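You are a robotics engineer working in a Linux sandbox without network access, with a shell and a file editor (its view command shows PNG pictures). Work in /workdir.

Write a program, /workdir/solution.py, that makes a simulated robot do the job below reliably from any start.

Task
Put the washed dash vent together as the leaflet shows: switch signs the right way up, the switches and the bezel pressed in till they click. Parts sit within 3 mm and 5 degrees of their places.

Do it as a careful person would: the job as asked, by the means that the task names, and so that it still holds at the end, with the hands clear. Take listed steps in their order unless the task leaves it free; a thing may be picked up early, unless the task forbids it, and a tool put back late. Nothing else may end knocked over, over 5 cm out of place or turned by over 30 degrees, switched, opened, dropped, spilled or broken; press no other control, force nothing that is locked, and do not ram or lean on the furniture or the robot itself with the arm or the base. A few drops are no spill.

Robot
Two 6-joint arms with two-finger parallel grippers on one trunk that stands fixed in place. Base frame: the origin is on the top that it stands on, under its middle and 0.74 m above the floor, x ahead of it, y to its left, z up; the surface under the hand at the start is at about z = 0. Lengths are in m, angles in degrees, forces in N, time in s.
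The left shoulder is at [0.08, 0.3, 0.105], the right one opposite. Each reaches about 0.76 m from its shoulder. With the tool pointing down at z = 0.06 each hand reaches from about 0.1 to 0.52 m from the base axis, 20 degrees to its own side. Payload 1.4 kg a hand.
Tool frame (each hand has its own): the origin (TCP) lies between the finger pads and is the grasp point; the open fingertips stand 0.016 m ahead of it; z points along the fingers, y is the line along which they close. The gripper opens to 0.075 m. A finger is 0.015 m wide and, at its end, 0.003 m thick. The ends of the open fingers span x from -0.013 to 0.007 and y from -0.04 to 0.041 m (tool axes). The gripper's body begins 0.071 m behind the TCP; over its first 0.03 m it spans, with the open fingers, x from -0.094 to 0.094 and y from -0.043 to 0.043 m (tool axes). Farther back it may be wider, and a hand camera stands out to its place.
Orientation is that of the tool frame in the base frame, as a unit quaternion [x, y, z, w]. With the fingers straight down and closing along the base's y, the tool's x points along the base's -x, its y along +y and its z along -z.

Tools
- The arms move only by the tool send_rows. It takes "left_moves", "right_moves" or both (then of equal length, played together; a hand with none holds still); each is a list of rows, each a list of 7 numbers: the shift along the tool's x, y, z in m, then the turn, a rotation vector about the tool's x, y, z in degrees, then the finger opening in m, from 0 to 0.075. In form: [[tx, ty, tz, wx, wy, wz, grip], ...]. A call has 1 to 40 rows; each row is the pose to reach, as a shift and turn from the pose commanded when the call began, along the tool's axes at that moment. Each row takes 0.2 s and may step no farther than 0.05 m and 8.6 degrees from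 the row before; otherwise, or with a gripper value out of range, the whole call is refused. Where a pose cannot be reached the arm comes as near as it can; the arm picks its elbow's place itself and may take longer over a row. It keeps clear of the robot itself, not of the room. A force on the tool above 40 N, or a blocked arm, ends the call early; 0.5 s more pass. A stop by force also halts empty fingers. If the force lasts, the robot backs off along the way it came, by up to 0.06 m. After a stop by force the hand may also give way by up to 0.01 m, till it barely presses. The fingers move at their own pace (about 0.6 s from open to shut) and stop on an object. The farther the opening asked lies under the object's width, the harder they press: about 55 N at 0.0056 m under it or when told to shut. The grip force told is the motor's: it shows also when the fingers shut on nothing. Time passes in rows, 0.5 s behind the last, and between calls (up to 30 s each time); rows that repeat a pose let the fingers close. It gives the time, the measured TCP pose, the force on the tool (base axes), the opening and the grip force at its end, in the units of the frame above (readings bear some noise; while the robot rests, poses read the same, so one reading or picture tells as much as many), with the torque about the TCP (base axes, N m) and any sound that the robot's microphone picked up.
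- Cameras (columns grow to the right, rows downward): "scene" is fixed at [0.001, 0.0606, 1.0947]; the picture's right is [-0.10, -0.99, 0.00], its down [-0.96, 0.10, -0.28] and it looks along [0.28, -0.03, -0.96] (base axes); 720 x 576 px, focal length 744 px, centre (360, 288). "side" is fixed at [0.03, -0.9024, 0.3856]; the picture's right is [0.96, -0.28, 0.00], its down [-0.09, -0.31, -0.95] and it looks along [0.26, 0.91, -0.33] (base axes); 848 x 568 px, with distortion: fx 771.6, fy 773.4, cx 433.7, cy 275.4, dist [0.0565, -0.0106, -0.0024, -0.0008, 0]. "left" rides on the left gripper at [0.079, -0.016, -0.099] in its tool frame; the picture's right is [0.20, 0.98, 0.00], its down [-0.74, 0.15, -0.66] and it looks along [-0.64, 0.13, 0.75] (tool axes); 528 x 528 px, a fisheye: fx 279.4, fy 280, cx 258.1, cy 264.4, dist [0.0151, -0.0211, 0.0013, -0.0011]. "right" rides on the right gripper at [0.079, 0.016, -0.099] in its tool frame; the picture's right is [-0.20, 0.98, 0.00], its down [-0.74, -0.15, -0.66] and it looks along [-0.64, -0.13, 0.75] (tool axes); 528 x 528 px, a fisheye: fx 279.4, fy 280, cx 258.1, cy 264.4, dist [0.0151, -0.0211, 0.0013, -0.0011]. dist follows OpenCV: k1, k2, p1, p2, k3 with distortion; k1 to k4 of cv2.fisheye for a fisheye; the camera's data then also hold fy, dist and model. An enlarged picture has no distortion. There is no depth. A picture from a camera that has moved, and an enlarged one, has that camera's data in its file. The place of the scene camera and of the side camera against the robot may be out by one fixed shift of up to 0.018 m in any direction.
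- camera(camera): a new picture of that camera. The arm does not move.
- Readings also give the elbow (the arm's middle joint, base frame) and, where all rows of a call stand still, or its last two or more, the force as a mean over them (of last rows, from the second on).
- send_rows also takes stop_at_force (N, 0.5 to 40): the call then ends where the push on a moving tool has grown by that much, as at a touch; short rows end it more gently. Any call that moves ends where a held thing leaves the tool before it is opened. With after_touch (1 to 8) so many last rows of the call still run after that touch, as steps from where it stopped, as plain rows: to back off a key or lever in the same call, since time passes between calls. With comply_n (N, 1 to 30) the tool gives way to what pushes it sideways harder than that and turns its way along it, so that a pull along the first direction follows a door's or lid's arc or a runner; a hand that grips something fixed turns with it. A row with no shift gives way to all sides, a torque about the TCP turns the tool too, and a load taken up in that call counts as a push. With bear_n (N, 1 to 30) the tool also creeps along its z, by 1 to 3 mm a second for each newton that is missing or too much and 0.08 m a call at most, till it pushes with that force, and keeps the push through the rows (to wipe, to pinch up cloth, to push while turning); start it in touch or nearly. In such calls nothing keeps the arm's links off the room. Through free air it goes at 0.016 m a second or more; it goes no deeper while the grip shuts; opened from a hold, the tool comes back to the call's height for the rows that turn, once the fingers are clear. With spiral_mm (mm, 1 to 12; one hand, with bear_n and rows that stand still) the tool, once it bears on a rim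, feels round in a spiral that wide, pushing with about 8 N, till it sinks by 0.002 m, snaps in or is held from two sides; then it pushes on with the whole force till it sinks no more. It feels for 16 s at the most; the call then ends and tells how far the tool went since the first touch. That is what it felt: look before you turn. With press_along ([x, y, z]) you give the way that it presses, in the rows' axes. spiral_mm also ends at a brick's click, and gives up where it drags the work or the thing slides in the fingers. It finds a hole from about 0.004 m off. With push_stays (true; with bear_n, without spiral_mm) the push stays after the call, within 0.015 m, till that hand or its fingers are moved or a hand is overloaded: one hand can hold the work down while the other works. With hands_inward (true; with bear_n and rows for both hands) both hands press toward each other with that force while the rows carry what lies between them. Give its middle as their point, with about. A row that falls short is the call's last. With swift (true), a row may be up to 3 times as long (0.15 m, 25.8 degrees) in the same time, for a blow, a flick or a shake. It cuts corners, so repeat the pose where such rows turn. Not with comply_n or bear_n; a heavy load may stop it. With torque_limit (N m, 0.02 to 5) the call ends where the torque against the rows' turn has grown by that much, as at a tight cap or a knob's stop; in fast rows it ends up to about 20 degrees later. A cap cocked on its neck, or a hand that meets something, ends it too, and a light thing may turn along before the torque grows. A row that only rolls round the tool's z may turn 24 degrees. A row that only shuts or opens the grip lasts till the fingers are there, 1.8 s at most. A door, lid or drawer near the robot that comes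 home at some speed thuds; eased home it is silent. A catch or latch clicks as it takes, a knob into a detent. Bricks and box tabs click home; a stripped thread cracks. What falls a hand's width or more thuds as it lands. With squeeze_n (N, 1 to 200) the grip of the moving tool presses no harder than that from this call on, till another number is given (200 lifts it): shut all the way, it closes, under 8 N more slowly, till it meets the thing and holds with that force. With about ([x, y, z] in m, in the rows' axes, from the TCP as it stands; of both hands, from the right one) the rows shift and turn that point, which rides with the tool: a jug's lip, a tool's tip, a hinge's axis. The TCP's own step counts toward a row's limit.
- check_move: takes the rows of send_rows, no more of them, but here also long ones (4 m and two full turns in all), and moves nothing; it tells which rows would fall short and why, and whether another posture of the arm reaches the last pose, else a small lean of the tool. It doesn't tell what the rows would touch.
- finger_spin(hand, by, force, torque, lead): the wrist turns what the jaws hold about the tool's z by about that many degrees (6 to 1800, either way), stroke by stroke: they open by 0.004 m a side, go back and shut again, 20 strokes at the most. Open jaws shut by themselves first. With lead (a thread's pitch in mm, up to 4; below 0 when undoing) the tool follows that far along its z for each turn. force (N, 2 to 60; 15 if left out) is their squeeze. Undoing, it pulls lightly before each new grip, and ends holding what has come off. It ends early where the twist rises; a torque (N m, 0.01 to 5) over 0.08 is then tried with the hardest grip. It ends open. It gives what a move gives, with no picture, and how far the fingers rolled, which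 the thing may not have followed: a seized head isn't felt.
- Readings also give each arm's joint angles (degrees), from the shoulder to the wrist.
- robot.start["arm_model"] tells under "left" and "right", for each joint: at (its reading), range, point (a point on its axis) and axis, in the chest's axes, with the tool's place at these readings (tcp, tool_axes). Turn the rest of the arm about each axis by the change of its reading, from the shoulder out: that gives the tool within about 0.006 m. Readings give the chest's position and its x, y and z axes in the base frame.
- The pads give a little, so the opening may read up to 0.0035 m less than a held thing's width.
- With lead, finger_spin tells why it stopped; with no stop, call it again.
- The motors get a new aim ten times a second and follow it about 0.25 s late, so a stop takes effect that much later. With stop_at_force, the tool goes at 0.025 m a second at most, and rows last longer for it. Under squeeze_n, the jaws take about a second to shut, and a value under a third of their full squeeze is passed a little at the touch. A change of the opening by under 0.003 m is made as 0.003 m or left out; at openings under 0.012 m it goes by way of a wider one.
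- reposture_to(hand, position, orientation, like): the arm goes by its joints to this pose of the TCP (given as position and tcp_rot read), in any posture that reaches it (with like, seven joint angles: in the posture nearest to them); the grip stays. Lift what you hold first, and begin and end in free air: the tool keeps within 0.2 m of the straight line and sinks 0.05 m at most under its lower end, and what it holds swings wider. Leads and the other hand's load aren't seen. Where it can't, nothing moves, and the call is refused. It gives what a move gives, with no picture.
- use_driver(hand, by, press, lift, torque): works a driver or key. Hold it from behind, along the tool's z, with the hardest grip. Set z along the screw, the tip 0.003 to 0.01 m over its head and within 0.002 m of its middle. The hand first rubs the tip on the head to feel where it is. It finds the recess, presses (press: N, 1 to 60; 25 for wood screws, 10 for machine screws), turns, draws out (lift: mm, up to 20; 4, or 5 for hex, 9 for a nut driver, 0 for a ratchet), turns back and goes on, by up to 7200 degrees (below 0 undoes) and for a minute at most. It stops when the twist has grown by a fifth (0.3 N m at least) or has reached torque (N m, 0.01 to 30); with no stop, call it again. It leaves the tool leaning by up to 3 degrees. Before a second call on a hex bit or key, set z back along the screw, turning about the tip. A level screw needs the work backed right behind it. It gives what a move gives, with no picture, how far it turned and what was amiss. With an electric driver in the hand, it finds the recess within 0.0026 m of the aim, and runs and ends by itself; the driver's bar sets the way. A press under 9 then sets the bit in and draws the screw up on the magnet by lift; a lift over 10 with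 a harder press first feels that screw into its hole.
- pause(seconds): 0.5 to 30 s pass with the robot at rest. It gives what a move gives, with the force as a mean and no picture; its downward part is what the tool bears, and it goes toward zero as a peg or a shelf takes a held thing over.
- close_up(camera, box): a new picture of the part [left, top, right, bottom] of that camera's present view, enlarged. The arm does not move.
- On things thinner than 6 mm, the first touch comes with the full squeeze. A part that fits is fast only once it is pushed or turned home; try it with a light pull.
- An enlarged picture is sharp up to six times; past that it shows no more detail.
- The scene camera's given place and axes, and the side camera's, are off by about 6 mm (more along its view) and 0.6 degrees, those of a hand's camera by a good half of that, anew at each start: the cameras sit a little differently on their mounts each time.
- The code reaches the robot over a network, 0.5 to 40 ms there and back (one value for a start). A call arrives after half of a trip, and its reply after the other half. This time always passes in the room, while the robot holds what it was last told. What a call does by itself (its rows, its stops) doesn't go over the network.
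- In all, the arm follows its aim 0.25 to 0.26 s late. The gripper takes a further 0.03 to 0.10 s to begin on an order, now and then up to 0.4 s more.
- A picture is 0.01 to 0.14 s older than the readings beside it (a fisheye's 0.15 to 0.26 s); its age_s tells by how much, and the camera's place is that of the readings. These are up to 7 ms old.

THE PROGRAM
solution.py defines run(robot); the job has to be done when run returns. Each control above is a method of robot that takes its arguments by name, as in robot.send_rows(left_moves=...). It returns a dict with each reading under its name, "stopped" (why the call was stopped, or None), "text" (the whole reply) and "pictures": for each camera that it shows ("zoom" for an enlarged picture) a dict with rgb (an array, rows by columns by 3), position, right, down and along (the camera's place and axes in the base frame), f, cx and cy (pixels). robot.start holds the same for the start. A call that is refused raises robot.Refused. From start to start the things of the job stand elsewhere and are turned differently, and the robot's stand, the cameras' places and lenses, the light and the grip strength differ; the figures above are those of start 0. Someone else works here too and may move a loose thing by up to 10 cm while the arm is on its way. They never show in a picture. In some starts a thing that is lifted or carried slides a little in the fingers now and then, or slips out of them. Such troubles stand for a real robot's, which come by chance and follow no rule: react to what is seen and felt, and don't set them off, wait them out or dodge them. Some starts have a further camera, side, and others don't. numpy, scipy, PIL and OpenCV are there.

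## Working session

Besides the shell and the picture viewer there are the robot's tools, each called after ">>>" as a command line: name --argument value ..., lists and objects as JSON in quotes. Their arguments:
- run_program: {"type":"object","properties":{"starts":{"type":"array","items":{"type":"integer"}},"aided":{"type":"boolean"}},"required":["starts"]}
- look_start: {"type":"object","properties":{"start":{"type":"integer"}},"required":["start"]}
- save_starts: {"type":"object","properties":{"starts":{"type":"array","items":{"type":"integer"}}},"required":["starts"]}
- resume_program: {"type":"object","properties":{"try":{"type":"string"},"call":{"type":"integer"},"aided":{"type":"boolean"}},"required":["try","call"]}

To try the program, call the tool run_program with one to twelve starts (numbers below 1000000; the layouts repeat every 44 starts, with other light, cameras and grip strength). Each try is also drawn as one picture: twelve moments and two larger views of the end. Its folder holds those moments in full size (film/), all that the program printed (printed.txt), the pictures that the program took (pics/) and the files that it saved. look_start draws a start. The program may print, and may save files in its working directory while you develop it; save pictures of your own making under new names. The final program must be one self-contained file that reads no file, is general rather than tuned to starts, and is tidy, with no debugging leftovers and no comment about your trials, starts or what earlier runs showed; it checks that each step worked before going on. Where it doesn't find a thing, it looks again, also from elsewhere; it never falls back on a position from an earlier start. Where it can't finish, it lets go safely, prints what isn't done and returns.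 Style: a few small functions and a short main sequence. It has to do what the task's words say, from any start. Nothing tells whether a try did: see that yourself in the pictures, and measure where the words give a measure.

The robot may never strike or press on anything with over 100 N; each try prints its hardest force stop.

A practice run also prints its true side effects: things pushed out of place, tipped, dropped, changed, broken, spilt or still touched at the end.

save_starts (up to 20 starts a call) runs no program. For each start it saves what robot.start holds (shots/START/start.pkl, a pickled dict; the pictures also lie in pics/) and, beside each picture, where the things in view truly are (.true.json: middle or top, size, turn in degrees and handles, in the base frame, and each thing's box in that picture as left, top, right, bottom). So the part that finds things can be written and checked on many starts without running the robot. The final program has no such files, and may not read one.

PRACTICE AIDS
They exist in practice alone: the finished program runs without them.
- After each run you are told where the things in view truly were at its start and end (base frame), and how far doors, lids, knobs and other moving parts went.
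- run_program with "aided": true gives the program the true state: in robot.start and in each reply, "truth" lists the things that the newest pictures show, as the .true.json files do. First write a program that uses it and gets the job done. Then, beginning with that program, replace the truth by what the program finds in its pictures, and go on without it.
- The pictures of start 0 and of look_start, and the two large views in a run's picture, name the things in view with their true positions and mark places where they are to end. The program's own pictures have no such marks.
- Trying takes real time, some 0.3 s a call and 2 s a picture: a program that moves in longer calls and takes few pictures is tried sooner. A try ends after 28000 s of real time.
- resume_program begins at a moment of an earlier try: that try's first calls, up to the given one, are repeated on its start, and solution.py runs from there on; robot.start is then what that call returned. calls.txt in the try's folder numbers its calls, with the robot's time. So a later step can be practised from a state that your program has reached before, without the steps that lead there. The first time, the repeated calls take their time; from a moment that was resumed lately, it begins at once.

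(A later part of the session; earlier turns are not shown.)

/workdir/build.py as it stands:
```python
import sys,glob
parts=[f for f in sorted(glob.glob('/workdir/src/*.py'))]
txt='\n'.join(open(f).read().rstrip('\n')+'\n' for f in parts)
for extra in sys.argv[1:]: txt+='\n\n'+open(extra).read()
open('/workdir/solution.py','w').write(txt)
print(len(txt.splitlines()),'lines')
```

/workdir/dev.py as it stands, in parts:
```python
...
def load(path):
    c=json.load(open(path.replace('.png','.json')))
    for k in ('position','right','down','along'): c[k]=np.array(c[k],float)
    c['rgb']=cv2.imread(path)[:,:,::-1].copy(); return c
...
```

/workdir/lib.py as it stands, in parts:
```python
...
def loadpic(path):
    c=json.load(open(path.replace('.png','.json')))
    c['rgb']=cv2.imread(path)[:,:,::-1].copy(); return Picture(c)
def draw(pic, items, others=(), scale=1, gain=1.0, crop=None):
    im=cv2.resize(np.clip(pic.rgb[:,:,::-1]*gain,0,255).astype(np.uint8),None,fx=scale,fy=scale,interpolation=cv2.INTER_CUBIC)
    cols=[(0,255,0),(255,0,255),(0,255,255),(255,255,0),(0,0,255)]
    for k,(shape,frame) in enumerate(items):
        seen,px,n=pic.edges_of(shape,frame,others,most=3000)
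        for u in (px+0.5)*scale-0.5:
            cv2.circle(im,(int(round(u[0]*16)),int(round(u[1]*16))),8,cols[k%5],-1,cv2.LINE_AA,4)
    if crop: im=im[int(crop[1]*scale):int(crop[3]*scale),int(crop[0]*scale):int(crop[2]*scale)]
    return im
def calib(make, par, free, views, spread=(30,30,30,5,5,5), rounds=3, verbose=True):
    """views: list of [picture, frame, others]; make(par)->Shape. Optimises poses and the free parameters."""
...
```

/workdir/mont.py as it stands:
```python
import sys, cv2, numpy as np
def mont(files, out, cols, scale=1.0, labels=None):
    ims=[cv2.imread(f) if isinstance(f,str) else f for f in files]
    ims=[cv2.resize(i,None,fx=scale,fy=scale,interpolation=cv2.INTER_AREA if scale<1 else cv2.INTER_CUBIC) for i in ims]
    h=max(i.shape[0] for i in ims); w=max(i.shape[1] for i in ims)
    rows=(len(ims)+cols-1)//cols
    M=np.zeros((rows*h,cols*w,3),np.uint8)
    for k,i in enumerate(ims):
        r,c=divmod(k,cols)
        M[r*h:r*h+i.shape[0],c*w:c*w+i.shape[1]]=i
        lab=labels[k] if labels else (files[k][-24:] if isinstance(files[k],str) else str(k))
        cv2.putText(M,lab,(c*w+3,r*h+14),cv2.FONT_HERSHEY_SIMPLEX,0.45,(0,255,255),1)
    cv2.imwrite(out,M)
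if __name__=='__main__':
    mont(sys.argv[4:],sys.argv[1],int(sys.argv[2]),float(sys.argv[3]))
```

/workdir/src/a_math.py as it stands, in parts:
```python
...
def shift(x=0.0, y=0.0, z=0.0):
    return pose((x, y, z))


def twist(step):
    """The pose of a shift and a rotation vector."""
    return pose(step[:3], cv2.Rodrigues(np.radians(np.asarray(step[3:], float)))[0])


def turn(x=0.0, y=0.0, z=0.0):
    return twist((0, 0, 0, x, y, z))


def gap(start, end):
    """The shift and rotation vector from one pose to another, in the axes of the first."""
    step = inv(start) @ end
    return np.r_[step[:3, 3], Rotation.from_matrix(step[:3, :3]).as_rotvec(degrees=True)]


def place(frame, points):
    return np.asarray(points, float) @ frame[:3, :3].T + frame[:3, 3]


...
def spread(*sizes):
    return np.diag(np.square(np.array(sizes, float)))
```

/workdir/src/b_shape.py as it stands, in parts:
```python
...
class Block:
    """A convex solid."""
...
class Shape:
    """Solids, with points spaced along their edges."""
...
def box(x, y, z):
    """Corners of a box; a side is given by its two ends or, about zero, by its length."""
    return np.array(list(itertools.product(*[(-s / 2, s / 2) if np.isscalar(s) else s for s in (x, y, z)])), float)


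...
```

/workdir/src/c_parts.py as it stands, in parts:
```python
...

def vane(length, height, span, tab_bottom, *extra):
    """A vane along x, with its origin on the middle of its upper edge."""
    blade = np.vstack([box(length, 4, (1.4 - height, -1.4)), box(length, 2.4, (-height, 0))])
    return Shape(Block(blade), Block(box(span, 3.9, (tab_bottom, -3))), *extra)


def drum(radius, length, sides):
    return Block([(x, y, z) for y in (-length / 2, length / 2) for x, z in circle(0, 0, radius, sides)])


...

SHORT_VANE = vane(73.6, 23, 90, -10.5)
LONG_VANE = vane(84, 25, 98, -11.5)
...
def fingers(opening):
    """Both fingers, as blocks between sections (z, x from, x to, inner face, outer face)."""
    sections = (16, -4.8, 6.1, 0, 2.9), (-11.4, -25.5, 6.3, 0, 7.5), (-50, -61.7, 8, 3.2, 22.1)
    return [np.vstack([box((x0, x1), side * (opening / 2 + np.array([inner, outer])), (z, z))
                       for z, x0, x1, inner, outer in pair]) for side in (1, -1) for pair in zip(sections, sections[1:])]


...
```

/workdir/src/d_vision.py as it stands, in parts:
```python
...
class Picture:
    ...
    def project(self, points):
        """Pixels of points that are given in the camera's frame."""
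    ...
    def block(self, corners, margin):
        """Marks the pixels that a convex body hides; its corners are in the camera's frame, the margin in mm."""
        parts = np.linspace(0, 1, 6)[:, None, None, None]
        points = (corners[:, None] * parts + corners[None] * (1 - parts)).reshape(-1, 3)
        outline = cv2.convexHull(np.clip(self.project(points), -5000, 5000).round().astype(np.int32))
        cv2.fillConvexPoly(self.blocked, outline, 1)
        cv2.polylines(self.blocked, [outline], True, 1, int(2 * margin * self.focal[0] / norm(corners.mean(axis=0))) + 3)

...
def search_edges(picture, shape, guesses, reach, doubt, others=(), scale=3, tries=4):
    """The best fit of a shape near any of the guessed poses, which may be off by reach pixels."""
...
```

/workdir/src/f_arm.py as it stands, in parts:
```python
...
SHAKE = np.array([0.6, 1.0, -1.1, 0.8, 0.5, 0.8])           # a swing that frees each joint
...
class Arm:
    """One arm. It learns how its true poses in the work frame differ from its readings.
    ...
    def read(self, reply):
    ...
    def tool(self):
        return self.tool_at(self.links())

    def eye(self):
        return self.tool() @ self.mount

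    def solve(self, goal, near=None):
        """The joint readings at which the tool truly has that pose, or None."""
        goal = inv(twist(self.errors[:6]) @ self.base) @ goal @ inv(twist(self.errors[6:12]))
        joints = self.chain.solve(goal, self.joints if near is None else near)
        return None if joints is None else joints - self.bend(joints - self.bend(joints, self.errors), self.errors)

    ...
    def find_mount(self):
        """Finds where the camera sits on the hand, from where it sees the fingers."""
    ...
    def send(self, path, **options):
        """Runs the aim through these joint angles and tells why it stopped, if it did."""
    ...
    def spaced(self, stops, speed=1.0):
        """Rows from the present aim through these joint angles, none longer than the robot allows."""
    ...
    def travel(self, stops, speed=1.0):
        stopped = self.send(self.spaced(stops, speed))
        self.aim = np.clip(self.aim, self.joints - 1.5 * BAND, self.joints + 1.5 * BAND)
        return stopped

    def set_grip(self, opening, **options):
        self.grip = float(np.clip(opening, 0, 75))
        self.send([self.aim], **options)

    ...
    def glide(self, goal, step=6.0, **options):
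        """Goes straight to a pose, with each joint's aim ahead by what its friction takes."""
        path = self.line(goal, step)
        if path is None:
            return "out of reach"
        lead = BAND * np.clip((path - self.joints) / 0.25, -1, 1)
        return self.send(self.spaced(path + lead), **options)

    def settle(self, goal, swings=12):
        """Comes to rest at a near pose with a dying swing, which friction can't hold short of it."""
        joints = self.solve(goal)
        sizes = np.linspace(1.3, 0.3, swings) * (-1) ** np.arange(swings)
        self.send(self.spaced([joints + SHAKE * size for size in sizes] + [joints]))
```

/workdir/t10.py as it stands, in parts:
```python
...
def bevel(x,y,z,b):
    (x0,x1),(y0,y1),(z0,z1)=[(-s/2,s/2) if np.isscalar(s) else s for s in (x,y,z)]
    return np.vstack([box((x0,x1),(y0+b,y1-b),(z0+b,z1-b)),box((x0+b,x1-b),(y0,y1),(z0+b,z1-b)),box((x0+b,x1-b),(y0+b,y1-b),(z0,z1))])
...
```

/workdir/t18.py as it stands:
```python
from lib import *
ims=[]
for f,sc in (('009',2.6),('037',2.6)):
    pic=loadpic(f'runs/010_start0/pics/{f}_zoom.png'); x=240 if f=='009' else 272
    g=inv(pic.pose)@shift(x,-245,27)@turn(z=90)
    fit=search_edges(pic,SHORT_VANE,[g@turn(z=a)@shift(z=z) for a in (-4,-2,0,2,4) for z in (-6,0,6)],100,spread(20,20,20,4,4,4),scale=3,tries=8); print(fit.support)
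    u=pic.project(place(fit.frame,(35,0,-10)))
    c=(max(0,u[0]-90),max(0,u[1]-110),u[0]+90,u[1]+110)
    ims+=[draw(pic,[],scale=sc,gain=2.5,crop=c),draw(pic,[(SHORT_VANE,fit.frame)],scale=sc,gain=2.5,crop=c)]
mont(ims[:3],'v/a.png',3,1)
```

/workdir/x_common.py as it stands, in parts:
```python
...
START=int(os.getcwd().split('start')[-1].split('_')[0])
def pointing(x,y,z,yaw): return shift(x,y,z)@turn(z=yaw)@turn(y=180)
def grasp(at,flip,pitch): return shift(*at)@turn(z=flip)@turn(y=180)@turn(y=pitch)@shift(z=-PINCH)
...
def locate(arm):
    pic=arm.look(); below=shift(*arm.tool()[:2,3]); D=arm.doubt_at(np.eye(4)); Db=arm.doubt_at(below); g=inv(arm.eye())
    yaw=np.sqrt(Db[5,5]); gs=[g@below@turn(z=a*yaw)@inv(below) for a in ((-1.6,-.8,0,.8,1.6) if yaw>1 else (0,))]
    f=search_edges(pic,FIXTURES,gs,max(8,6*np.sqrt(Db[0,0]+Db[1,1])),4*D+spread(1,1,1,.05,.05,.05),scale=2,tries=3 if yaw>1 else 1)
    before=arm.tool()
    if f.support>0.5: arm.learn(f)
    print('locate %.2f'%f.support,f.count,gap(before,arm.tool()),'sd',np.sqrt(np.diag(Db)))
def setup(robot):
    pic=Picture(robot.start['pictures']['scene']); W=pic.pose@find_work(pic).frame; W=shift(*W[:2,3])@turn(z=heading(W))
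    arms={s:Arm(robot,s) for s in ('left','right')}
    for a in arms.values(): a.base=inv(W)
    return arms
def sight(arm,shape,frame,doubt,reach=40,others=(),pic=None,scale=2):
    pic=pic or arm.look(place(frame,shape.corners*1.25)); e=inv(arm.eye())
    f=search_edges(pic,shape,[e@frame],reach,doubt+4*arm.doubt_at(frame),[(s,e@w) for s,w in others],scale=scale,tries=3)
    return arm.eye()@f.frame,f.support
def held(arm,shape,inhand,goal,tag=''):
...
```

View /workdir/v/a.png

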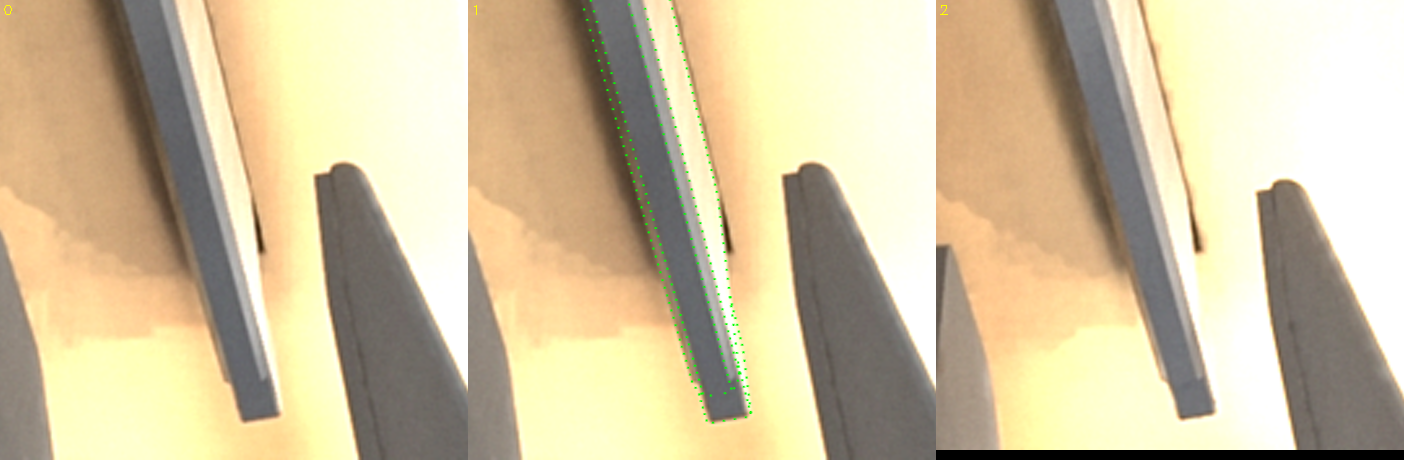

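```bash
cd /workdir && sed -i 's/(35,0,-10)/(-35,0,-10)/; s/u\[0\]-90),max(0,u\[1\]-110),u\[0\]+90,u\[1\]+110)/u[0]-50),max(0,u[1]-70),u[0]+50,u[1]+70)/; s/2\.6)/4)/g; s/gain=2.5/gain=2/g' t18.py && python3 t18.py && python3 - <<'E'
from lib import *
a=cv2.imread('v/a.png'); b=cv2.imread('runs/010_start0/pics/065_zoom.png')[165:305,250:350]; c=cv2.imread('runs/010_start0/pics/019_zoom.png')[210:350,240:340]
cv2.imwrite('v/a.png',np.hstack([a[:560,:800]]+[cv2.resize(np.clip(x*2.2,0,255).astype(np.uint8),None,fx=4,fy=4,interpolation=cv2.INTER_CUBIC)[:a.shape[0]] for x in (b,c)]))
E
```

```text
0.8282747192553065
0.7683054594126888
```

View /workdir/v/a.png

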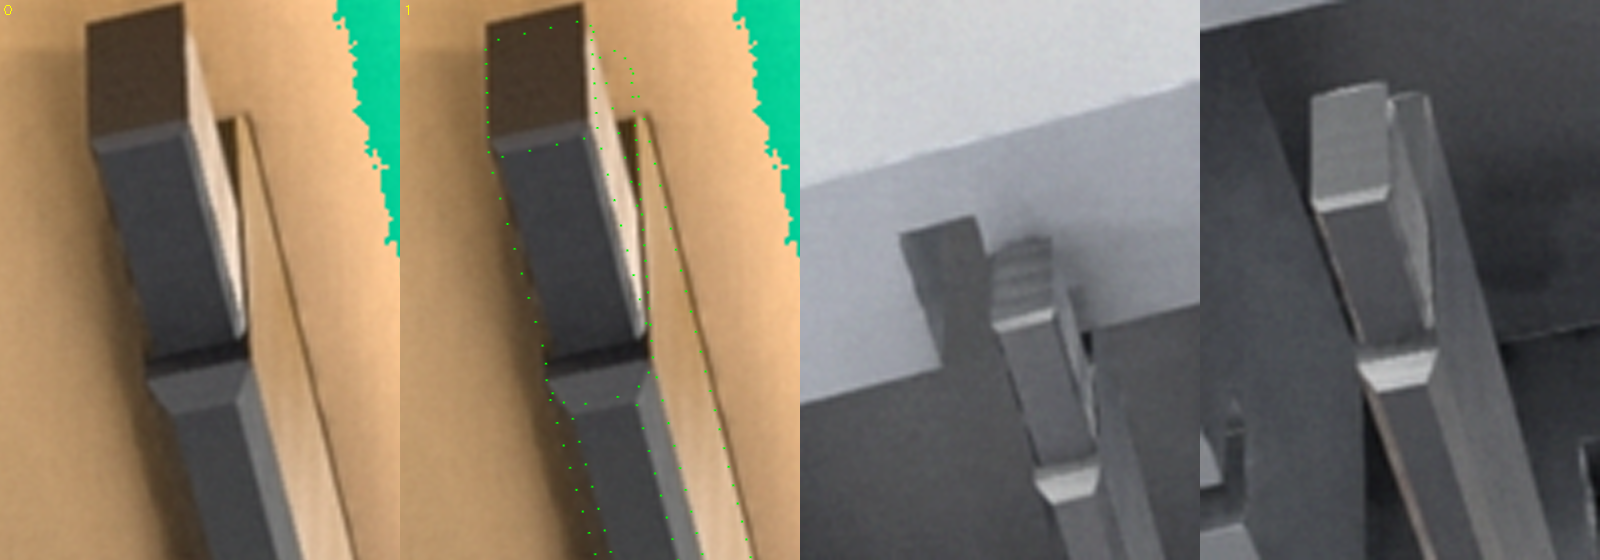

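```bash
cd /workdir && sed -i 's/pic.rgb\[:,:,::-1\]\*gain/pic.rgb[:,:,::-1]*float(gain)/' lib.py && cat > t18.py <<'E'
from lib import *
from t10 import bevel
def vn(p):
    so=[Block(bevel(p['L'],4,(-p['H'],0),p['b'])),Block(box(p['LL'],p['T'],(p['z0'],p['z1'])))]
    if 'kx' in p: so.append(Block(bevel(p['kx'],p['ky'],(p['k0'],p['k1']),p['kb'])))
    return Shape(*so,spacing=.6)
p=dict(L=73.6,H=23,b=.9,LL=90,T=3.7,z0=-12.3,z1=-3)
V=[]
st=pickle.load(open('shots/0/start.pkl','rb'))
class Rb: start=st
a=Arm(Rb,'right'); a.mount[:3,3]=(81.03,15.39,-95.83)
for f in ('009','037'):
    pic=loadpic(f'runs/010_start0/pics/{f}_zoom.png'); x=240 if f=='009' else 272
    g=inv(pic.pose)@shift(x,-245,27)@turn(z=90)
    fit=search_edges(pic,vn(p),[g@turn(z=a)@shift(z=z) for a in (-4,-2,0,2,4) for z in (-6,0,6)],100,spread(20,20,20,4,4,4),scale=3,tries=8)
    V.append([pic,fit.frame,[(Shape(Block(box(120,30,(-30,-15)))),fit.frame)]])
for f in ('019','021','047','049'):
    pic=loadpic(f'runs/010_start0/pics/{f}_zoom.png')
    for c in fingers(4): pic.block(place(inv(a.mount),c),1)
    g=inv(a.mount)@inv(shift(0,0,-5.5)@turn(y=165)@shift(z=-11))
    fit=search_edges(pic,vn(p),[g],15,spread(2,1,2,2,3,1),scale=2); V.append([pic,fit.frame,()])
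p=calib(vn,p,['L','b','T','z0','z1'],V,rounds=6,spread=(3,3,3,1,1,1))
ims=[]
for v in V[1:4]:
    u=v[0].project(place(v[1],(-35 ,0,-10))); ims.append(draw(v[0],[(vn(p),v[1])],v[2],scale=3.5,gain=2,crop=(u[0]-50,u[1]-70,u[0]+50,u[1]+70)))
p=dict(L=84,H=25,b=.9,LL=98,T=3.7,z0=-12.5,z1=-3,kx=22,ky=8,k0=-6.5,k1=7,kb=1.2)
from t10 import d
V=[]
for f in ['002','004','007']:
    pic=loadpic(d+f+'_zoom.png'); gs=[inv(pic.pose)@shift(512,361,4+dz)@turn(z=-80+a)@turn(x=s*83)@shift(z=9) for s in (1,-1) for a in (-3,0,3) for dz in (-8,-4,0,4)]
    fit=search_edges(pic,vn(p),gs,130,spread(20,20,20,5,5,5),scale=4,tries=8); V.append([pic,fit.frame,()])
p=calib(vn,p,['L','b','z0','z1','kx','k0','k1','kb'],V,rounds=6)
mont(ims,'v/a.png',3,1); mont([draw(v[0],[(vn(p),v[1])],scale=1.3,crop=(70,90,450,470)) for v in V],'v/b.png',3)
E
python3 t18.py
```

```text
support [0.82 0.74 0.75 0.72 0.72 0.73]
L=73.73(0.11), b=0.80(0.01), T=3.57(0.02), z0=-10.83(0.10), z1=-2.57(0.07)
support [0.63 0.46 0.66]
L=83.32(0.08), b=1.08(0.02), z0=-12.22(0.04), z1=-3.99(0.04), kx=21.44(0.05), k0=-7.59(0.03), k1=6.42(0.03), kb=1.06(0.03)
```

View /workdir/v/b.png

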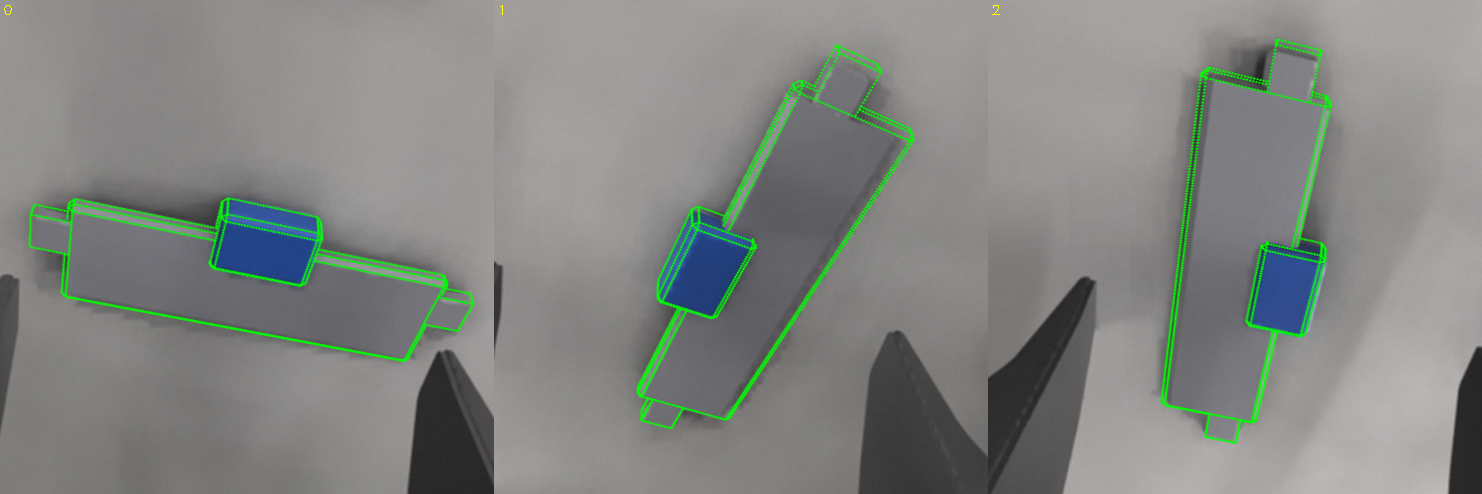

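View /workdir/v/a.png

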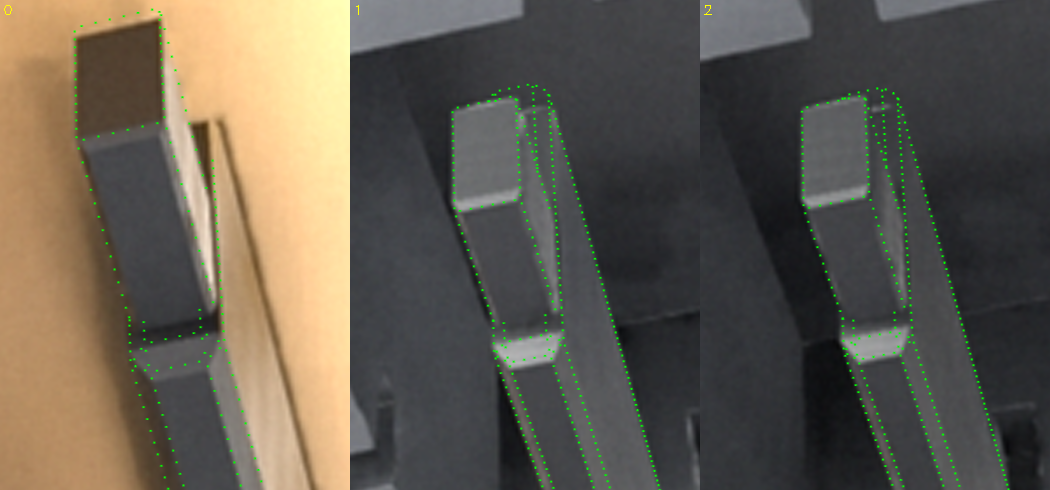

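```bash
cd /workdir && sed -i "s/p=dict(L=73.6,H=23,b=.9,LL=90,T=3.7,z0=-12.3,z1=-3)/p=dict(L=74,H=23,b=.9,LL=90,T=3.6,z0=-12,z1=-4)/; s/\['L','b','T','z0','z1'\],V/['L','b','T'],V/" t18.py && python3 t18.py | head -2 && python3 - <<'E'
s=open('/workdir/src/c_parts.py').read()
a=s.index('def vane('); b=s.index('def drum')
s=s[:a]+'''def bevelled(x, y, low, high, bevel):
    sizes = np.array([x, y, high - low]) - 2 * bevel * (1 - np.eye(3))
    return Block(np.vstack([box(*size) for size in sizes]) + (0, 0, (low + high) / 2))


def vane(length, height, span, *knob):
    """A vane along x, with its origin on the middle of its upper edge and a tab at each end."""
    return Shape(bevelled(length, 4, -height, 0, 0.9), Block(box(span, 3.6, (-12, -4))), *knob)


'''+s[b:]
a=s.index('SHORT_VANE ='); b=s.index('WHEEL =')
s=s[:a]+'''SHORT_VANE = vane(74, 23, 90)
LONG_VANE = vane(83.6, 25, 98)
SLIDER_VANE = vane(83.6, 25, 98, bevelled(21.6, 8, -7.5, 6.5, 1.1))
'''+s[b:]
open('/workdir/src/c_parts.py','w').write(s)
s=open('/workdir/src/f_arm.py').read()
a=s.index('    def settle')
s=s[:a]+'''    def settle(self, goal):
        """Comes to rest at a near pose with a dying swing, which friction can't hold short of it."""
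        joints = self.solve(goal)
        for _ in range(2):
            sizes = np.linspace(1.3, 0.3, 12) * (-1) ** np.arange(12)
            self.send(self.spaced([joints + SHAKE * size for size in sizes] + [joints]))
            self.aim = self.joints.copy()
            if np.abs(gap(goal, self.tool())).max() < 1.5:
                break
'''
open('/workdir/src/f_arm.py','w').write(s)
E
cat > x_v2.py <<'E'
def run(robot):
    rng=np.random.default_rng(START)
    arms=setup(robot); R,L=arms['right'],arms['left']
    q=L.joints.copy(); q[0]=-80; L.travel([q])
    R.grip=40; R.travel([R.solve(pointing(0,-250,140,0))]); print('mount',R.find_mount(),R.mount[:3,3]); locate(R)
    x,y=2,-48
    P=shift(x,-275,27)@turn(z=90); G=shift(0,y,80)     # G: tabs resting on the top
    g=grasp((0,0,-5.5),0,-15)
    R.grip=20; R.travel([R.solve(shift(z=100)@P@g)]); R.glide(shift(z=30)@P@g,15); locate(R)
    P,s=sight(R,SHORT_VANE,P,spread(1,1,.5,3,.5,.5)); P=shift(*P[:3,3])@turn(z=90)
    R.settle(shift(z=25)@P@g); print(R.glide(P@g),gap(P@g,R.tool())); R.set_grip(0)
    inhand=inv(g); R.glide(shift(z=25)@P@g); R.glide(shift(z=100)@P@g,20)
    R.travel([R.solve(shift(z=45)@G@g)]); locate(R)
    for n in range(14):
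        mode=n%2; off=twist((0,rng.normal(0,1.2),0,0,0,rng.normal(0,.4)))
        about=lambda y,z,roll: G@off@shift(0,y,z-12)@turn(x=roll)@shift(z=12)
        roll=-10*mode; y0=-2.5*mode
        R.settle(about(y0,22,roll)@inv(inhand)); print('mode',mode,'off',gap(np.eye(4),off)[[1,5]],'settle err',gap(about(y0,22,roll)@inv(inhand),R.tool()))
        inhand,rel=held(R,SHORT_VANE,inhand,G,'hover')
        R.glide(about(y0,1,roll)@inv(inhand),4); inhand,rel=held(R,SHORT_VANE,inhand,about(y0,1,roll),'near')
        if mode==0:
            ps=[about(0,-7,0)]*2+[about(a,-7,0)@turn(z=w) for a,w in ((3,0),(6,.5),(3,1),(0,1),(-3,1),(-6,0),(-3,-1),(0,-1),(3,-1),(5,0),(2,.5),(-1,.5),(-4,0),(-2,-.5),(0,0))]
            R.send(R.spaced([R.solve(p@inv(inhand)) for p in ps])); inhand,rel=held(R,SHORT_VANE,inhand,G,'RESULT0')
        else:
            ps=[about(y0,-7,roll)]*2+[about(a,-7,roll) for a in (-1,.5,2,3.5,5,6)]
            R.send(R.spaced([R.solve(p@inv(inhand)) for p in ps])); inhand,rel=held(R,SHORT_VANE,inhand,G,'slid')
            ps=[about(6-4*k/6,-7,roll*(1-k/6)) for k in range(1,7)]+[about(0,-7,0)]
            R.send(R.spaced([R.solve(p@inv(inhand)) for p in ps])); inhand,rel=held(R,SHORT_VANE,inhand,G,'RESULT1')
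        R.glide(shift(z=22)@R.tool(),5)
    R.set_grip(0)
E
python3 build.py x_common.py x_v2.py
```

```text
support [0.8  0.72 0.7  0.69 0.69 0.72]
L=75.07(0.11), b=0.81(0.01), T=3.63(0.02)
745 lines
```

>>> run_program --starts '[0,8,17]'

```text
start 0: the program ran to its end; ended at 202 s after 135 calls; force stops 0; side effects: vent rear2 is still touched; picture: runs/011_start0/film.png
truly, at the start (base frame, m): short vane middle [0.24, -0.245, 0.016], turned -90.0 degrees; short vane middle [0.272, -0.245, 0.016], turned -90.0 degrees; short vane middle [0.304, -0.245, 0.016], turned -90.0 degrees; short vane middle [0.336, -0.245, 0.016], turned -90.0 degrees; long vane middle [0.25, 0.305, 0.017], turned -90.0 degrees; long vane middle [0.282, 0.305, 0.017], turned -90.0 degrees; long vane middle [0.346, 0.305, 0.017], turned -90.0 degrees; long vane middle [0.41, 0.305, 0.017], turned -90.0 degrees; slider vane middle [0.045, 0.116, 0.004], turned 163.0 degrees; slider vane middle [0.512, 0.361, 0.004], turned -80.0 degrees; vent thumbwheel middle [0.184, -0.027, 0.015], turned -65.0 degrees; vent thumbwheel middle [0.125, -0.254, 0.015], turned -21.0 degrees; hazard switch middle [0.491, -0.252, 0.014], turned 159.0 degrees; demister switch middle [0.302, -0.417, 0.014], turned 41.0 degrees; lock switch middle [0.431, -0.153, 0.014], turned -171.0 degrees; vent bezel middle [0.412, 0.044, 0.009], turned -89.0 degrees
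truly, at the end (base frame, m): short vane middle [0.24, -0.245, 0.016], turned -90.0 degrees; short vane middle [0.27, -0.023, 0.096], turned -179.0 degrees; short vane middle [0.304, -0.245, 0.016], turned -90.0 degrees; short vane middle [0.336, -0.245, 0.016], turned -90.0 degrees; long vane middle [0.25, 0.305, 0.017], turned -90.0 degrees; long vane middle [0.282, 0.305, 0.017], turned -90.0 degrees; long vane middle [0.346, 0.305, 0.017], turned -90.0 degrees; long vane middle [0.41, 0.305, 0.017], turned -90.0 degrees; slider vane middle [0.045, 0.116, 0.004], turned 163.0 degrees; slider vane middle [0.512, 0.361, 0.004], turned -80.0 degrees; vent thumbwheel middle [0.184, -0.027, 0.015], turned -65.0 degrees; vent thumbwheel middle [0.125, -0.254, 0.015], turned -21.0 degrees; hazard switch middle [0.491, -0.252, 0.014], turned 159.0 degrees; demister switch middle [0.302, -0.417, 0.014], turned 41.0 degrees; lock switch middle [0.431, -0.153, 0.014], turned -171.0 degrees; vent bezel middle [0.412, 0.044, 0.009], turned -89.0 degrees
.22  0.16  0.08  0.17] F [-0.7  1.5  0.3] dz 0.0 learn [-0.2   0.69 -0.24]
  near     part 0.65 house 0.91 rel [-1.44 -0.76 -0.93 -0.61  0.93 -0.23] slid [-0.34 -0.03 -0.23 -0.16  0.62 -0.2 ] F [-0.1  0.9  1.1] dz 5.7 learn [ 0.35  0.15 -0.47]
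  RESULT0  part 0.46 house 0.89 rel [ 0.22 -0.19 -9.3  -0.5   0.93  0.58] slid [ 0.05  0.1  -0.52 -0.41  0.74  0.24] F [-0.9 -1.3 -1.1] dz -1.6 learn [-0.06  0.03  0.18]
mode 1 off [-0.8   0.14] settle err [-1.17 -0.59 -0.89 -0.03  0.19 -0.07]
  hover    part 0.58 house 0.88 rel [ 1.3  -2.4  23.14 -9.45  0.52 -0.29] slid [-0.02 -0.21 -0.18  0.58  0.41 -0.33] F [ 0.3  0.1 -0.1] dz 0.0 learn [-0.52 -0.58  0.11]
  near     part 0.66 house 0.89 rel [-0.85 -1.16 -0.36  0.01 -0.36 -0.03] slid [ 0.17 -0.03  0.2  -0.02 -0.51 -0.02] F [-0.4 -1.9  3.1] dz 6.5 learn [ 0.11 -0.09  0.15]
  slid     part 0.67 house 0.89 rel [ -0.74  -2.01   0.51 -10.68  -0.4    0.43] slid [ 0.11 -0.04  0.01  0.06 -0.13 -0.03] F [-1.5 -5.   0.8] dz 7.7 learn [-0.08  0.56 -0.04]
  RESULT1  part 0.68 house 0.91 rel [-0.55 -3.64  0.07 -1.33  0.04  0.8 ] slid [ 0.17  0.05 -0.49 -0.26  0.45  0.1 ] F [1.2 2.2 6. ] dz 8.0 learn [0.72 0.34 0.18]
mode 0 off [1.08 0.04] settle err [ 1.36  0.12  0.36  0.07  0.09 -0.13]
  hover    part 0.66 house 0.89 rel [-0.83  1.09 21.95  0.18  0.08  0.04] slid [-0.3  -0.01  0.24  0.22  0.1  -0.08] F [-0.9 -1.9 -0.1] dz 0.0 learn [-0.76 -0.1  -0.25]
  near     part 0.64 house 0.91 rel [-0.26 -0.6  -2.18 -0.61 -0.04  0.2 ] slid [ 0.49  0.07 -0.32 -0.37 -0.25  0.22] F [-0.4  0.   0.7] dz 5.2 learn [ 0.45 -0.18  0.09]
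  RESULT0  part 0.47 house 0.91 rel [-0.14 -0.02 -8.92 -0.82  0.48 -0.02] slid [-0.09  0.02 -0.31 -0.14  0.49  0.01] F [-0.1 -0.8  0.1] dz -1.8 learn [ 0.35  0.7  -0.29]
mode 1 off [-0.89 -0.37] settle err [ 1.28 -0.43  3.68  0.43  0.11 -0.03]
  hover    part 0.58 house 0.90 rel [ -0.56  -2.11  19.12 -10.08   0.38  -0.66] slid [-0.34  0.08  1.04  0.34  0.3  -0.13] F [-0.7 -1.9 -1.8] dz 0.0 learn [ 0.23  0.02 -0.16]
  near     part 0.63 house 0.90 rel [-0.52 -2.38  0.57 -0.43 -0.59 -0.13] slid [-0.05  0.07  0.69 -0.15 -0.71 -0.01] F [1.4 2.7 3.2] dz 5.8 learn [-0.55 -0.44  0.47]
  slid     part 0.62 house 0.87 rel [ -0.49  -3.02   1.76 -11.18  -0.59  -0.07] slid [-0.09  0.1   0.39 -0.08 -0.43  0.12] F [-1.3 -5.2  1.5] dz 8.8 learn [-0.02  0.02  0.25]
  RESULT1  part 0.67 house 0.91 rel [-0.42 -5.06  1.31 -1.36 -1.39  0.25] slid [ 0.05 -0.08 -0.45  0.03 -0.96  0.16] F [1.3 1.2 5. ] dz 8.8 learn [ 0.19 -0.1   0.07]

start 8: the program ran to its end; ended at 193 s after 133 calls; force stops 0; side effects: vent rear2 is still touched; picture: runs/011_start8/film.png
truly, at the start (base frame, m): short vane middle [0.24, -0.245, 0.016], turned -90.0 degrees; short vane middle [0.272, -0.245, 0.016], turned -90.0 degrees; short vane middle [0.304, -0.245, 0.016], turned -90.0 degrees; short vane middle [0.336, -0.245, 0.016], turned -90.0 degrees; long vane middle [0.25, 0.305, 0.017], turned -90.0 degrees; long vane middle [0.282, 0.305, 0.017], turned -90.0 degrees; long vane middle [0.346, 0.305, 0.017], turned -90.0 degrees; long vane middle [0.41, 0.305, 0.017], turned -90.0 degrees; slider vane middle [0.449, 0.405, 0.004], turned 121.0 degrees; slider vane middle [0.147, 0.183, 0.004], turned -150.0 degrees; vent thumbwheel middle [0.478, -0.279, 0.015],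 turned -68.0 degrees; vent thumbwheel middle [0.215, -0.154, 0.011], turned -87.0 degrees; hazard switch middle [0.495, -0.157, 0.014], turned -62.0 degrees; demister switch middle [0.569, -0.291, 0.014], turned 89.0 degrees; lock switch middle [0.369, -0.152, 0.014], turned 82.0 degrees; vent bezel middle [0.408, 0.08, 0.009], turned -88.0 degrees
truly, at the end (base frame, m): short vane middle [0.24, -0.245, 0.016], turned -90.0 degrees; short vane middle [0.273, -0.021, 0.098], turned -180.0 degrees; short vane middle [0.304, -0.245, 0.016], turned -90.0 degrees; short vane middle [0.336, -0.245, 0.016], turned -90.0 degrees; long vane middle [0.25, 0.305, 0.017], turned -90.0 degrees; long vane middle [0.282, 0.305, 0.017], turned -90.0 degrees; long vane middle [0.346, 0.305, 0.017], turned -90.0 degrees; long vane middle [0.41, 0.305, 0.017], turned -90.0 degrees; slider vane middle [0.449, 0.405, 0.004], turned 121.0 degrees; slider vane middle [0.147, 0.183, 0.004], turned -150.0 degrees; vent thumbwheel middle [0.478, -0.279, 0.015], turned -68.0 degrees; vent thumbwheel middle [0.215, -0.154, 0.011], turned -87.0 degrees; hazard switch middle [0.495, -0.157, 0.014], turned -62.0 degrees; demister switch middle [0.569, -0.291, 0.014], turned 89.0 degrees; lock switch middle [0.369, -0.152, 0.014], turned 82.0 degrees; vent bezel middle [0.408, 0.08, 0.009], turned -88.0 degrees
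08  0.03  0.12 -0.1   0.32] F [-0.2 -1.4 -1. ] dz 0.0 learn [ 0.22  0.71 -0.55]
  near     part 0.56 house 0.97 rel [-1.23 -0.18 -0.15  0.25 -1.02 -0.42] slid [-1.3  -0.23  0.03  0.23 -0.99 -0.54] F [-1.5 -2.6  0.6] dz 5.6 learn [-1.06  0.01 -0.65]
  RESULT0  part 0.40 house 0.97 rel [-0.99  0.33 -8.27 -0.29  0.45  0.26] slid [-0.67  0.04 -0.41 -0.2  -0.11  0.36] F [-0.4 -1.  -0.1] dz 0.2 learn [1.35 0.84 0.65]
mode 1 off [-1.97  0.14] settle err [-0.58 -1.46 -0.84 -0.2   0.26  0.48]
  hover    part 0.60 house 0.96 rel [ 0.77 -3.34 23.66 -9.77  1.75 -0.57] slid [ 0.39  0.11  0.38 -0.06  1.46 -0.02] F [0.8 1.9 1.3] dz 0.0 learn [-0.09  0.03 -0.29]
  near     part 0.68 house 0.96 rel [-0.14 -0.59  1.07 -0.43  0.73  0.04] slid [ 0.46  0.03  0.   -0.07  0.52 -0.06] F [2.5 5.8 3. ] dz 0.6 learn [-0.44  0.21  0.41]
  slid     part 0.70 house 0.97 rel [ -0.21  -2.55   2.25 -10.56   0.21   0.29] slid [ 0.11 -0.04 -0.03 -0.05 -0.04 -0.02] F [-0.6 -4.5  2.7] dz 9.5 learn [ 0.03  0.28 -0.03]
  RESULT1  part 0.63 house 0.98 rel [-0.5  -4.27  3.11 -0.55 -1.06  0.92] slid [ 0.11  0.02 -0.04  0.03 -0.14 -0.01] F [ 0.1 -1.   4.1] dz 11.0 learn [-0.45  0.46  1.08]
mode 0 off [-0.14 -0.1 ] settle err [ 0.   -0.98  0.01  0.16  0.   -0.22]
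  hover    part 0.66 house 0.97 rel [-1.31  0.05 22.56 -0.11  0.97  0.41] slid [-0.    0.1  -0.02  0.1   1.07  0.13] F [-2.4 -2.2 -2. ] dz 0.0 learn [ 1.03  1.01 -0.95]
  near     part 0.61 house 0.97 rel [ 0.65  0.47  1.66  0.27 -0.79 -0.2 ] slid [ 0.25 -0.14 -0.38 -0.03 -0.94 -0.1 ] F [ 0.9 -0.5  2.1] dz 6.5 learn [-0.94 -0.52  0.28]
  RESULT0  part 0.41 house 0.98 rel [-1.91  0.43 -9.16 -0.43 -1.1   0.16] slid [-1.08 -0.09 -0.58 -0.11 -1.08  0.15] F [ 0.1 -0.2 -0.1] dz -1.5 learn [ 0.98  1.08 -0.21]
mode 1 off [-0.19  0.09] settle err [ 0.06 -0.56 -0.46  0.01 -0.    0.  ]
  hover    part 0.67 house 0.97 rel [ 0.53 -0.3  23.11 -9.92  2.45 -0.35] slid [ 0.86  0.11  0.61  0.11  2.5  -0.19] F [ 0.1 -0.3  0. ] dz 0.0 learn [ 0.09  0.46 -0.35]
  near     part 0.70 house 0.97 rel [ 0.92 -1.37  8.84  0.4  -1.89 -0.06] slid [ 0.56  0.03  0.45 -0.01 -1.41  0.1 ] F [1.9 3.7 5.3] dz 8.2 learn [-0.17 -0.32  0.69]
  slid     part 0.71 house 0.97 rel [  1.36   0.14  10.1  -10.82  -1.86   0.46] slid [ 0.11  0.02  0.1   0.01 -0.47  0.08] F [-2.3 -4.6  4.5] dz 17.1 learn [-0.06 -0.   -0.01]
  RESULT1  part 0.66 house 0.96 rel [ 1.38 -3.54 10.13 -0.84 -3.68  0.38] slid [ 0.01 -0.01 -0.02 -0.03 -1.46  0.08] F [-1.1  0.8 10.5] dz 17.5 learn [0.2  0.65 0.41]

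start 17: the program ran to its end; ended at 185 s after 129 calls; force stops 0; side effects: none; picture: runs/011_start17/film.png
truly, at the start (base frame, m): short vane middle [0.24, -0.395, 0.016], turned -90.0 degrees; short vane middle [0.272, -0.395, 0.016], turned -90.0 degrees; short vane middle [0.304, -0.395, 0.016], turned -90.0 degrees; short vane middle [0.336, -0.395, 0.016], turned -90.0 degrees; long vane middle [0.25, 0.155, 0.017], turned -90.0 degrees; long vane middle [0.282, 0.155, 0.017], turned -90.0 degrees; long vane middle [0.346, 0.155, 0.017], turned -90.0 degrees; long vane middle [0.41, 0.155, 0.017], turned -90.0 degrees; slider vane middle [0.105, 0.024, 0.004], turned -100.0 degrees; slider vane middle [0.502, 0.125, 0.004], turned 75.0 degrees; vent thumbwheel middle [0.086, -0.122, 0.015], turned 11.0 degrees; vent thumbwheel middle [0.18, -0.217, 0.015], turned -157.0 degrees; hazard switch middle [0.521, -0.402, 0.014], turned 38.0 degrees; demister switch middle [0.589, -0.433, 0.014], turned 94.0 degrees; lock switch middle [0.569, -0.333, 0.014], turned 21.0 degrees; vent bezel middle [0.43, -0.135, 0.009], turned -85.0 degrees
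truly, at the end (base frame, m): short vane middle [0.24, -0.395, 0.016], turned -90.0 degrees; short vane middle [0.272, -0.395, 0.016], turned -90.0 degrees; short vane middle [0.304, -0.395, 0.016], turned -90.0 degrees; short vane middle [0.336, -0.395, 0.016], turned -90.0 degrees; long vane middle [0.25, 0.155, 0.017], turned -90.0 degrees; long vane middle [0.282, 0.155, 0.017], turned -90.0 degrees; long vane middle [0.346, 0.155, 0.017], turned -90.0 degrees; long vane middle [0.41, 0.155, 0.017], turned -90.0 degrees; slider vane middle [0.105, 0.024, 0.004], turned -100.0 degrees; slider vane middle [0.502, 0.125, 0.004], turned 75.0 degrees; vent thumbwheel middle [0.086, -0.122, 0.015], turned 11.0 degrees; vent thumbwheel middle [0.18, -0.217, 0.015], turned -157.0 degrees; hazard switch middle [0.521, -0.402, 0.014], turned 38.0 degrees; demister switch middle [0.589, -0.433, 0.014], turned 94.0 degrees; lock switch middle [0.569, -0.333, 0.014], turned 21.0 degrees; vent bezel middle [0.43, -0.135, 0.009], turned -85.0 degrees
.77 -0.15  0.8  -1.07  1.13  0.57] F [1.2 0.7 0.9] dz 0.0 learn [-0.82  0.1  -0.27]
  near     part 0.18 house 0.69 rel [ 0.61 -3.88  0.93 -0.37 -0.2   0.14] slid [ 0.05  0.22  0.9  -0.46  0.45  0.57] F [1.1 0.6 1.3] dz 1.4 learn [-0.04 -1.98  0.43]
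  RESULT0  part 0.19 house 0.59 rel [ 0.61 -1.48 -7.58 -0.42 -1.18  1.32] slid [ 0.46 -0.36 -0.01 -0.45 -1.1   0.83] F [-0.1 -2.9 -2.1] dz -0.0 learn [ 0.56 -0.45  0.24]
mode 1 off [-1.09 -0.24] settle err [ 0.29 -1.17 -0.13 -0.19 -0.04 -0.14]
  hover    part 0.16 house 0.68 rel [-0.28 -4.81 21.24 -9.44  0.83 -1.36] slid [-0.54  0.38 -0.25  0.77  1.12 -1.08] F [ 0.6  0.9 -0.1] dz 0.0 learn [ 0.49 -2.23  0.77]
  near     part 0.24 house 0.71 rel [ 0.41  0.63 -1.34  0.11  1.15 -0.55] slid [-0.38  0.35  0.54  0.27  1.09 -0.28] F [0.5 0.8 1.5] dz 2.9 learn [-0.65 -0.81  0.27]
  slid     part 0.18 house 0.66 rel [ -2.67   4.02 -10.97 -10.71   1.36  -0.04] slid [ 0.33 -0.69 -0.85 -0.83  0.94  0.01] F [-0.4 -3.  -1.9] dz -2.4 learn [ 0.58 -0.06  0.35]
  RESULT1  part 0.12 house 0.76 rel [ 1.04 -0.02 -6.57  0.63 -0.1   1.04] slid [ 0.33 -0.25  0.3   0.67  0.13  0.89] F [0.7 3.  0.6] dz 0.2 learn [ 0.01  0.62 -0.09]
mode 0 off [ 0.41 -0.08] settle err [ 0.41  0.5   0.49  0.16 -0.01 -0.02]
  hover    part 0.25 house 0.74 rel [ 0.36  0.58 21.89 -0.48 -0.46  0.84] slid [ 0.06  0.14  0.74 -0.36 -0.21  0.77] F [-0.3  0.  -1.3] dz 0.0 learn [-0.2  -0.39  0.1 ]
  near     part 0.29 house 0.80 rel [ 3.02 -0.6   0.    1.95 -0.18  0.03] slid [ 1.06 -0.02  1.65  1.97  0.14 -0.12] F [-0.6  1.2  1. ] dz 4.3 learn [-0.21 -0.09  0.34]
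  RESULT0  part 0.19 house 0.76 rel [ 2.53 -1.7  -6.14  0.14  0.67  1.01] slid [ 1.08 -0.74  0.64 -0.13  0.98  0.88] F [-1.1 -1.6 -0.8] dz 0.3 learn [-0.45 -0.16  0.18]
mode 1 off [-2.74  0.81] settle err [ 0.68 -0.6  -0.19 -0.15  0.12 -0.19]
  hover    part 0.10 house 0.80 rel [-0.79 -4.42 21.05 -9.85  1.2   0.03] slid [-0.45  0.83  0.18  0.21  1.45 -1.07] F [-0.4 -0.8  0. ] dz 0.0 learn [ 0.62 -1.14  0.73]
  near     part 0.26 house 0.83 rel [ 2.56  1.53 -1.05  0.35  1.53 -0.43] slid [ 0.74  0.92  1.4   0.37  1.52 -0.7 ] F [0.  1.2 1.8] dz 2.7 learn [-0.5  -0.28  0.92]
  slid     part 0.23 house 0.87 rel [  0.41   4.39  -8.33 -10.55   2.41   0.72] slid [ 0.43 -0.86  0.03 -0.82  2.34 -0.23] F [-0.2 -3.2 -2.1] dz -0.9 learn [-0.37  0.16  0.54]
  RESULT1  part 0.16 house 0.85 rel [ 1.28 -0.09 -4.49  0.49  2.78  2.25] slid [-0.21 -0.3   0.62  0.52  3.12  1.18] F [0.6 2.6 0.8] dz 2.2 learn [0.31 0.61 0.22]
```

```bash
cd /workdir && for s in 0 8; do echo start $s; grep -E 'near|RESULT|slid  ' runs/011_start$s/printed.txt | sed -E 's/part.*rel//; s/slid \[.*F/F/; s/learn.*//' | awk '/near/{printf "\n%s", substr($0,10,42)} !/near/{printf " |%s", substr($0,3,30)}'; echo; done; head -8 runs/011_start17/printed.txt | cut -c1-180; python3 mont.py v/a.png 4 0.6 $(ls runs/011_start17/pics/0*_{zoom,right}.png | sort | sed -n '2,5p')
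```

```text
start 0

   [-0.15 -0.6  -0.85 -0.21 -0.05 -0.03] F |RESULT0   [ 1.33 -0.26 -7.28 -
   [-0.24 -0.    0.01 -0.37  0.12 -0.17] F |slid      [  0.36   1.31  -5.9 |RESULT1   [  0.29   0.4  -10.0
   [-0.31 -0.11  0.37  0.17 -1.1  -0.14] F |RESULT0   [-0.7  -0.34 -1.54  
   [-0.15 -1.47  0.85 -0.13 -0.09 -0.17] F |slid      [  0.41   1.58  -5.9 |RESULT1   [ 1.98  0.65 -8.73 -
   [-1.31 -0.13  1.36  0.1  -0.41  0.23] F |RESULT0   [-1.17 -0.8  -1.02  
   [-1.61 -1.95  8.15  0.05  1.37  0.34] F |slid      [-2.07 -1.43 10.09 - |RESULT1   [-2.01 -4.69 10.05 -
   [ 0.04  0.07 -0.52 -0.19 -0.26  0.14] F |RESULT0   [ 0.75 -0.59 -8.16  
   [-0.64 -0.33 -2.83 -0.55  2.11 -0.3 ] F |slid      [ -1.18  -1.83  -0.3 |RESULT1   [-1.26 -3.19  0.07 -
   [-1.13 -1.18 -0.33 -0.3   0.77 -0.23] F |RESULT0   [-1.26 -0.46 -8.64 -
   [-1.39 -1.93  0.21 -0.13 -0.49 -0.6 ] F |slid      [ -1.18  -1.56   0.9 |RESULT1   [-0.94 -2.76  1.47 -
   [-1.44 -0.76 -0.93 -0.61  0.93 -0.23] F |RESULT0   [ 0.22 -0.19 -9.3  -
   [-0.85 -1.16 -0.36  0.01 -0.36 -0.03] F |slid      [ -0.74  -2.01   0.5 |RESULT1   [-0.55 -3.64  0.07 -
   [-0.26 -0.6  -2.18 -0.61 -0.04  0.2 ] F |RESULT0   [-0.14 -0.02 -8.92 -
   [-0.52 -2.38  0.57 -0.43 -0.59 -0.13] F |slid      [ -0.49  -3.02   1.7 |RESULT1   [-0.42 -5.06  1.31 -
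start 8

   [-0.36  0.07  0.5   0.5  -1.23 -1.25] F |RESULT0   [ 1.6   1.73  0.69  
   [-1.03  0.22 -1.62 -0.39  1.6  -0.39] F |slid      [ -0.67  -3.19  -5.5 |RESULT1   [-1.77 -5.28 -9.34 -
   [-0.67  1.16  2.18  0.53 -0.71 -0.01] F |RESULT0   [-0.47 -1.08  2.99  
   [ 0.4   1.23  2.1   0.17 -0.65 -0.29] F |slid      [  1.14  -1.9   -4.7 |RESULT1   [ 0.62 -4.93 -9.68 -
   [-1.33 -1.38  1.28  0.15 -0.35 -0.34] F |RESULT0   [-0.77  1.44  2.03  
   [ 0.82  1.28  3.47  0.27 -0.79  0.15] F |slid      [ 0.06  3.55  4.23 - |RESULT1   [-0.02  0.81 -1.41 -
   [ 2.58  1.65  9.23  0.3  -1.91  0.03] F |RESULT0   [ 2.88  2.75 10.15  
   [ 0.04 -0.73  1.08  0.09  0.16 -0.32] F |slid      [ -0.17  -1.11   2.1 |RESULT1   [-0.66 -2.44  2.9  -
   [-0.53 -0.12 -2.08 -0.33  0.85 -0.46] F |RESULT0   [-0.13  0.13 -9.5   
   [-0.85 -0.85  2.24 -0.1  -0.71  0.23] F |slid      [ -0.63  -1.41   2.5 |RESULT1   [-0.69 -3.22  3.2  -
   [-1.23 -0.18 -0.15  0.25 -1.02 -0.42] F |RESULT0   [-0.99  0.33 -8.27 -
   [-0.14 -0.59  1.07 -0.43  0.73  0.04] F |slid      [ -0.21  -2.55   2.2 |RESULT1   [-0.5  -4.27  3.11 -
   [ 0.65  0.47  1.66  0.27 -0.79 -0.2 ] F |RESULT0   [-1.91  0.43 -9.16 -
   [ 0.92 -1.37  8.84  0.4  -1.89 -0.06] F |slid      [  1.36   0.14  10.1 |RESULT1   [ 1.38 -3.54 10.13 -
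mount True [  76.87   12.11 -100.33]
locate 0.87 500 [-1.68 17.01 -2.2  -1.92  2.08  3.69] sd [24.18 22.19  7.94  1.72  2.31  2.91]
locate 0.90 500 [ 0.9  -2.36  0.29  0.12 -0.51  0.92] sd [4.04 3.94 1.48 0.69 0.79 0.41]
out of reach [ -9.77  -2.48 -23.63  -1.6    0.63   0.43]
locate 0.35 500 [ 0.  0.  0.  0.  0. -0.] sd [4.98 4.14 2.26 0.66 0.63 0.39]
mode 0 off [1.32 0.14] settle err [-0.87  1.18  0.02 -0.15 -0.07  0.16]
  hover    part 0.07 house 0.47 rel [ 3.7   1.85 22.34 -0.32  0.33  0.1 ] slid [ 0.39  0.26  0.08  0.26  0.18 -0.3 ] F [0.7 0.4 0. ] dz 0.0 learn [0. 0. 0.]
  near     part 0.10 house 0.42 rel [ 2.49  0.17 -1.28 -0.82 -1.95 -0.6 ] slid [-0.35  0.45 -0.41  0.16 -2.03 -1.02] F [0.7 0.7 1.4] dz 3.6 learn [-0.  0.  0.]
```

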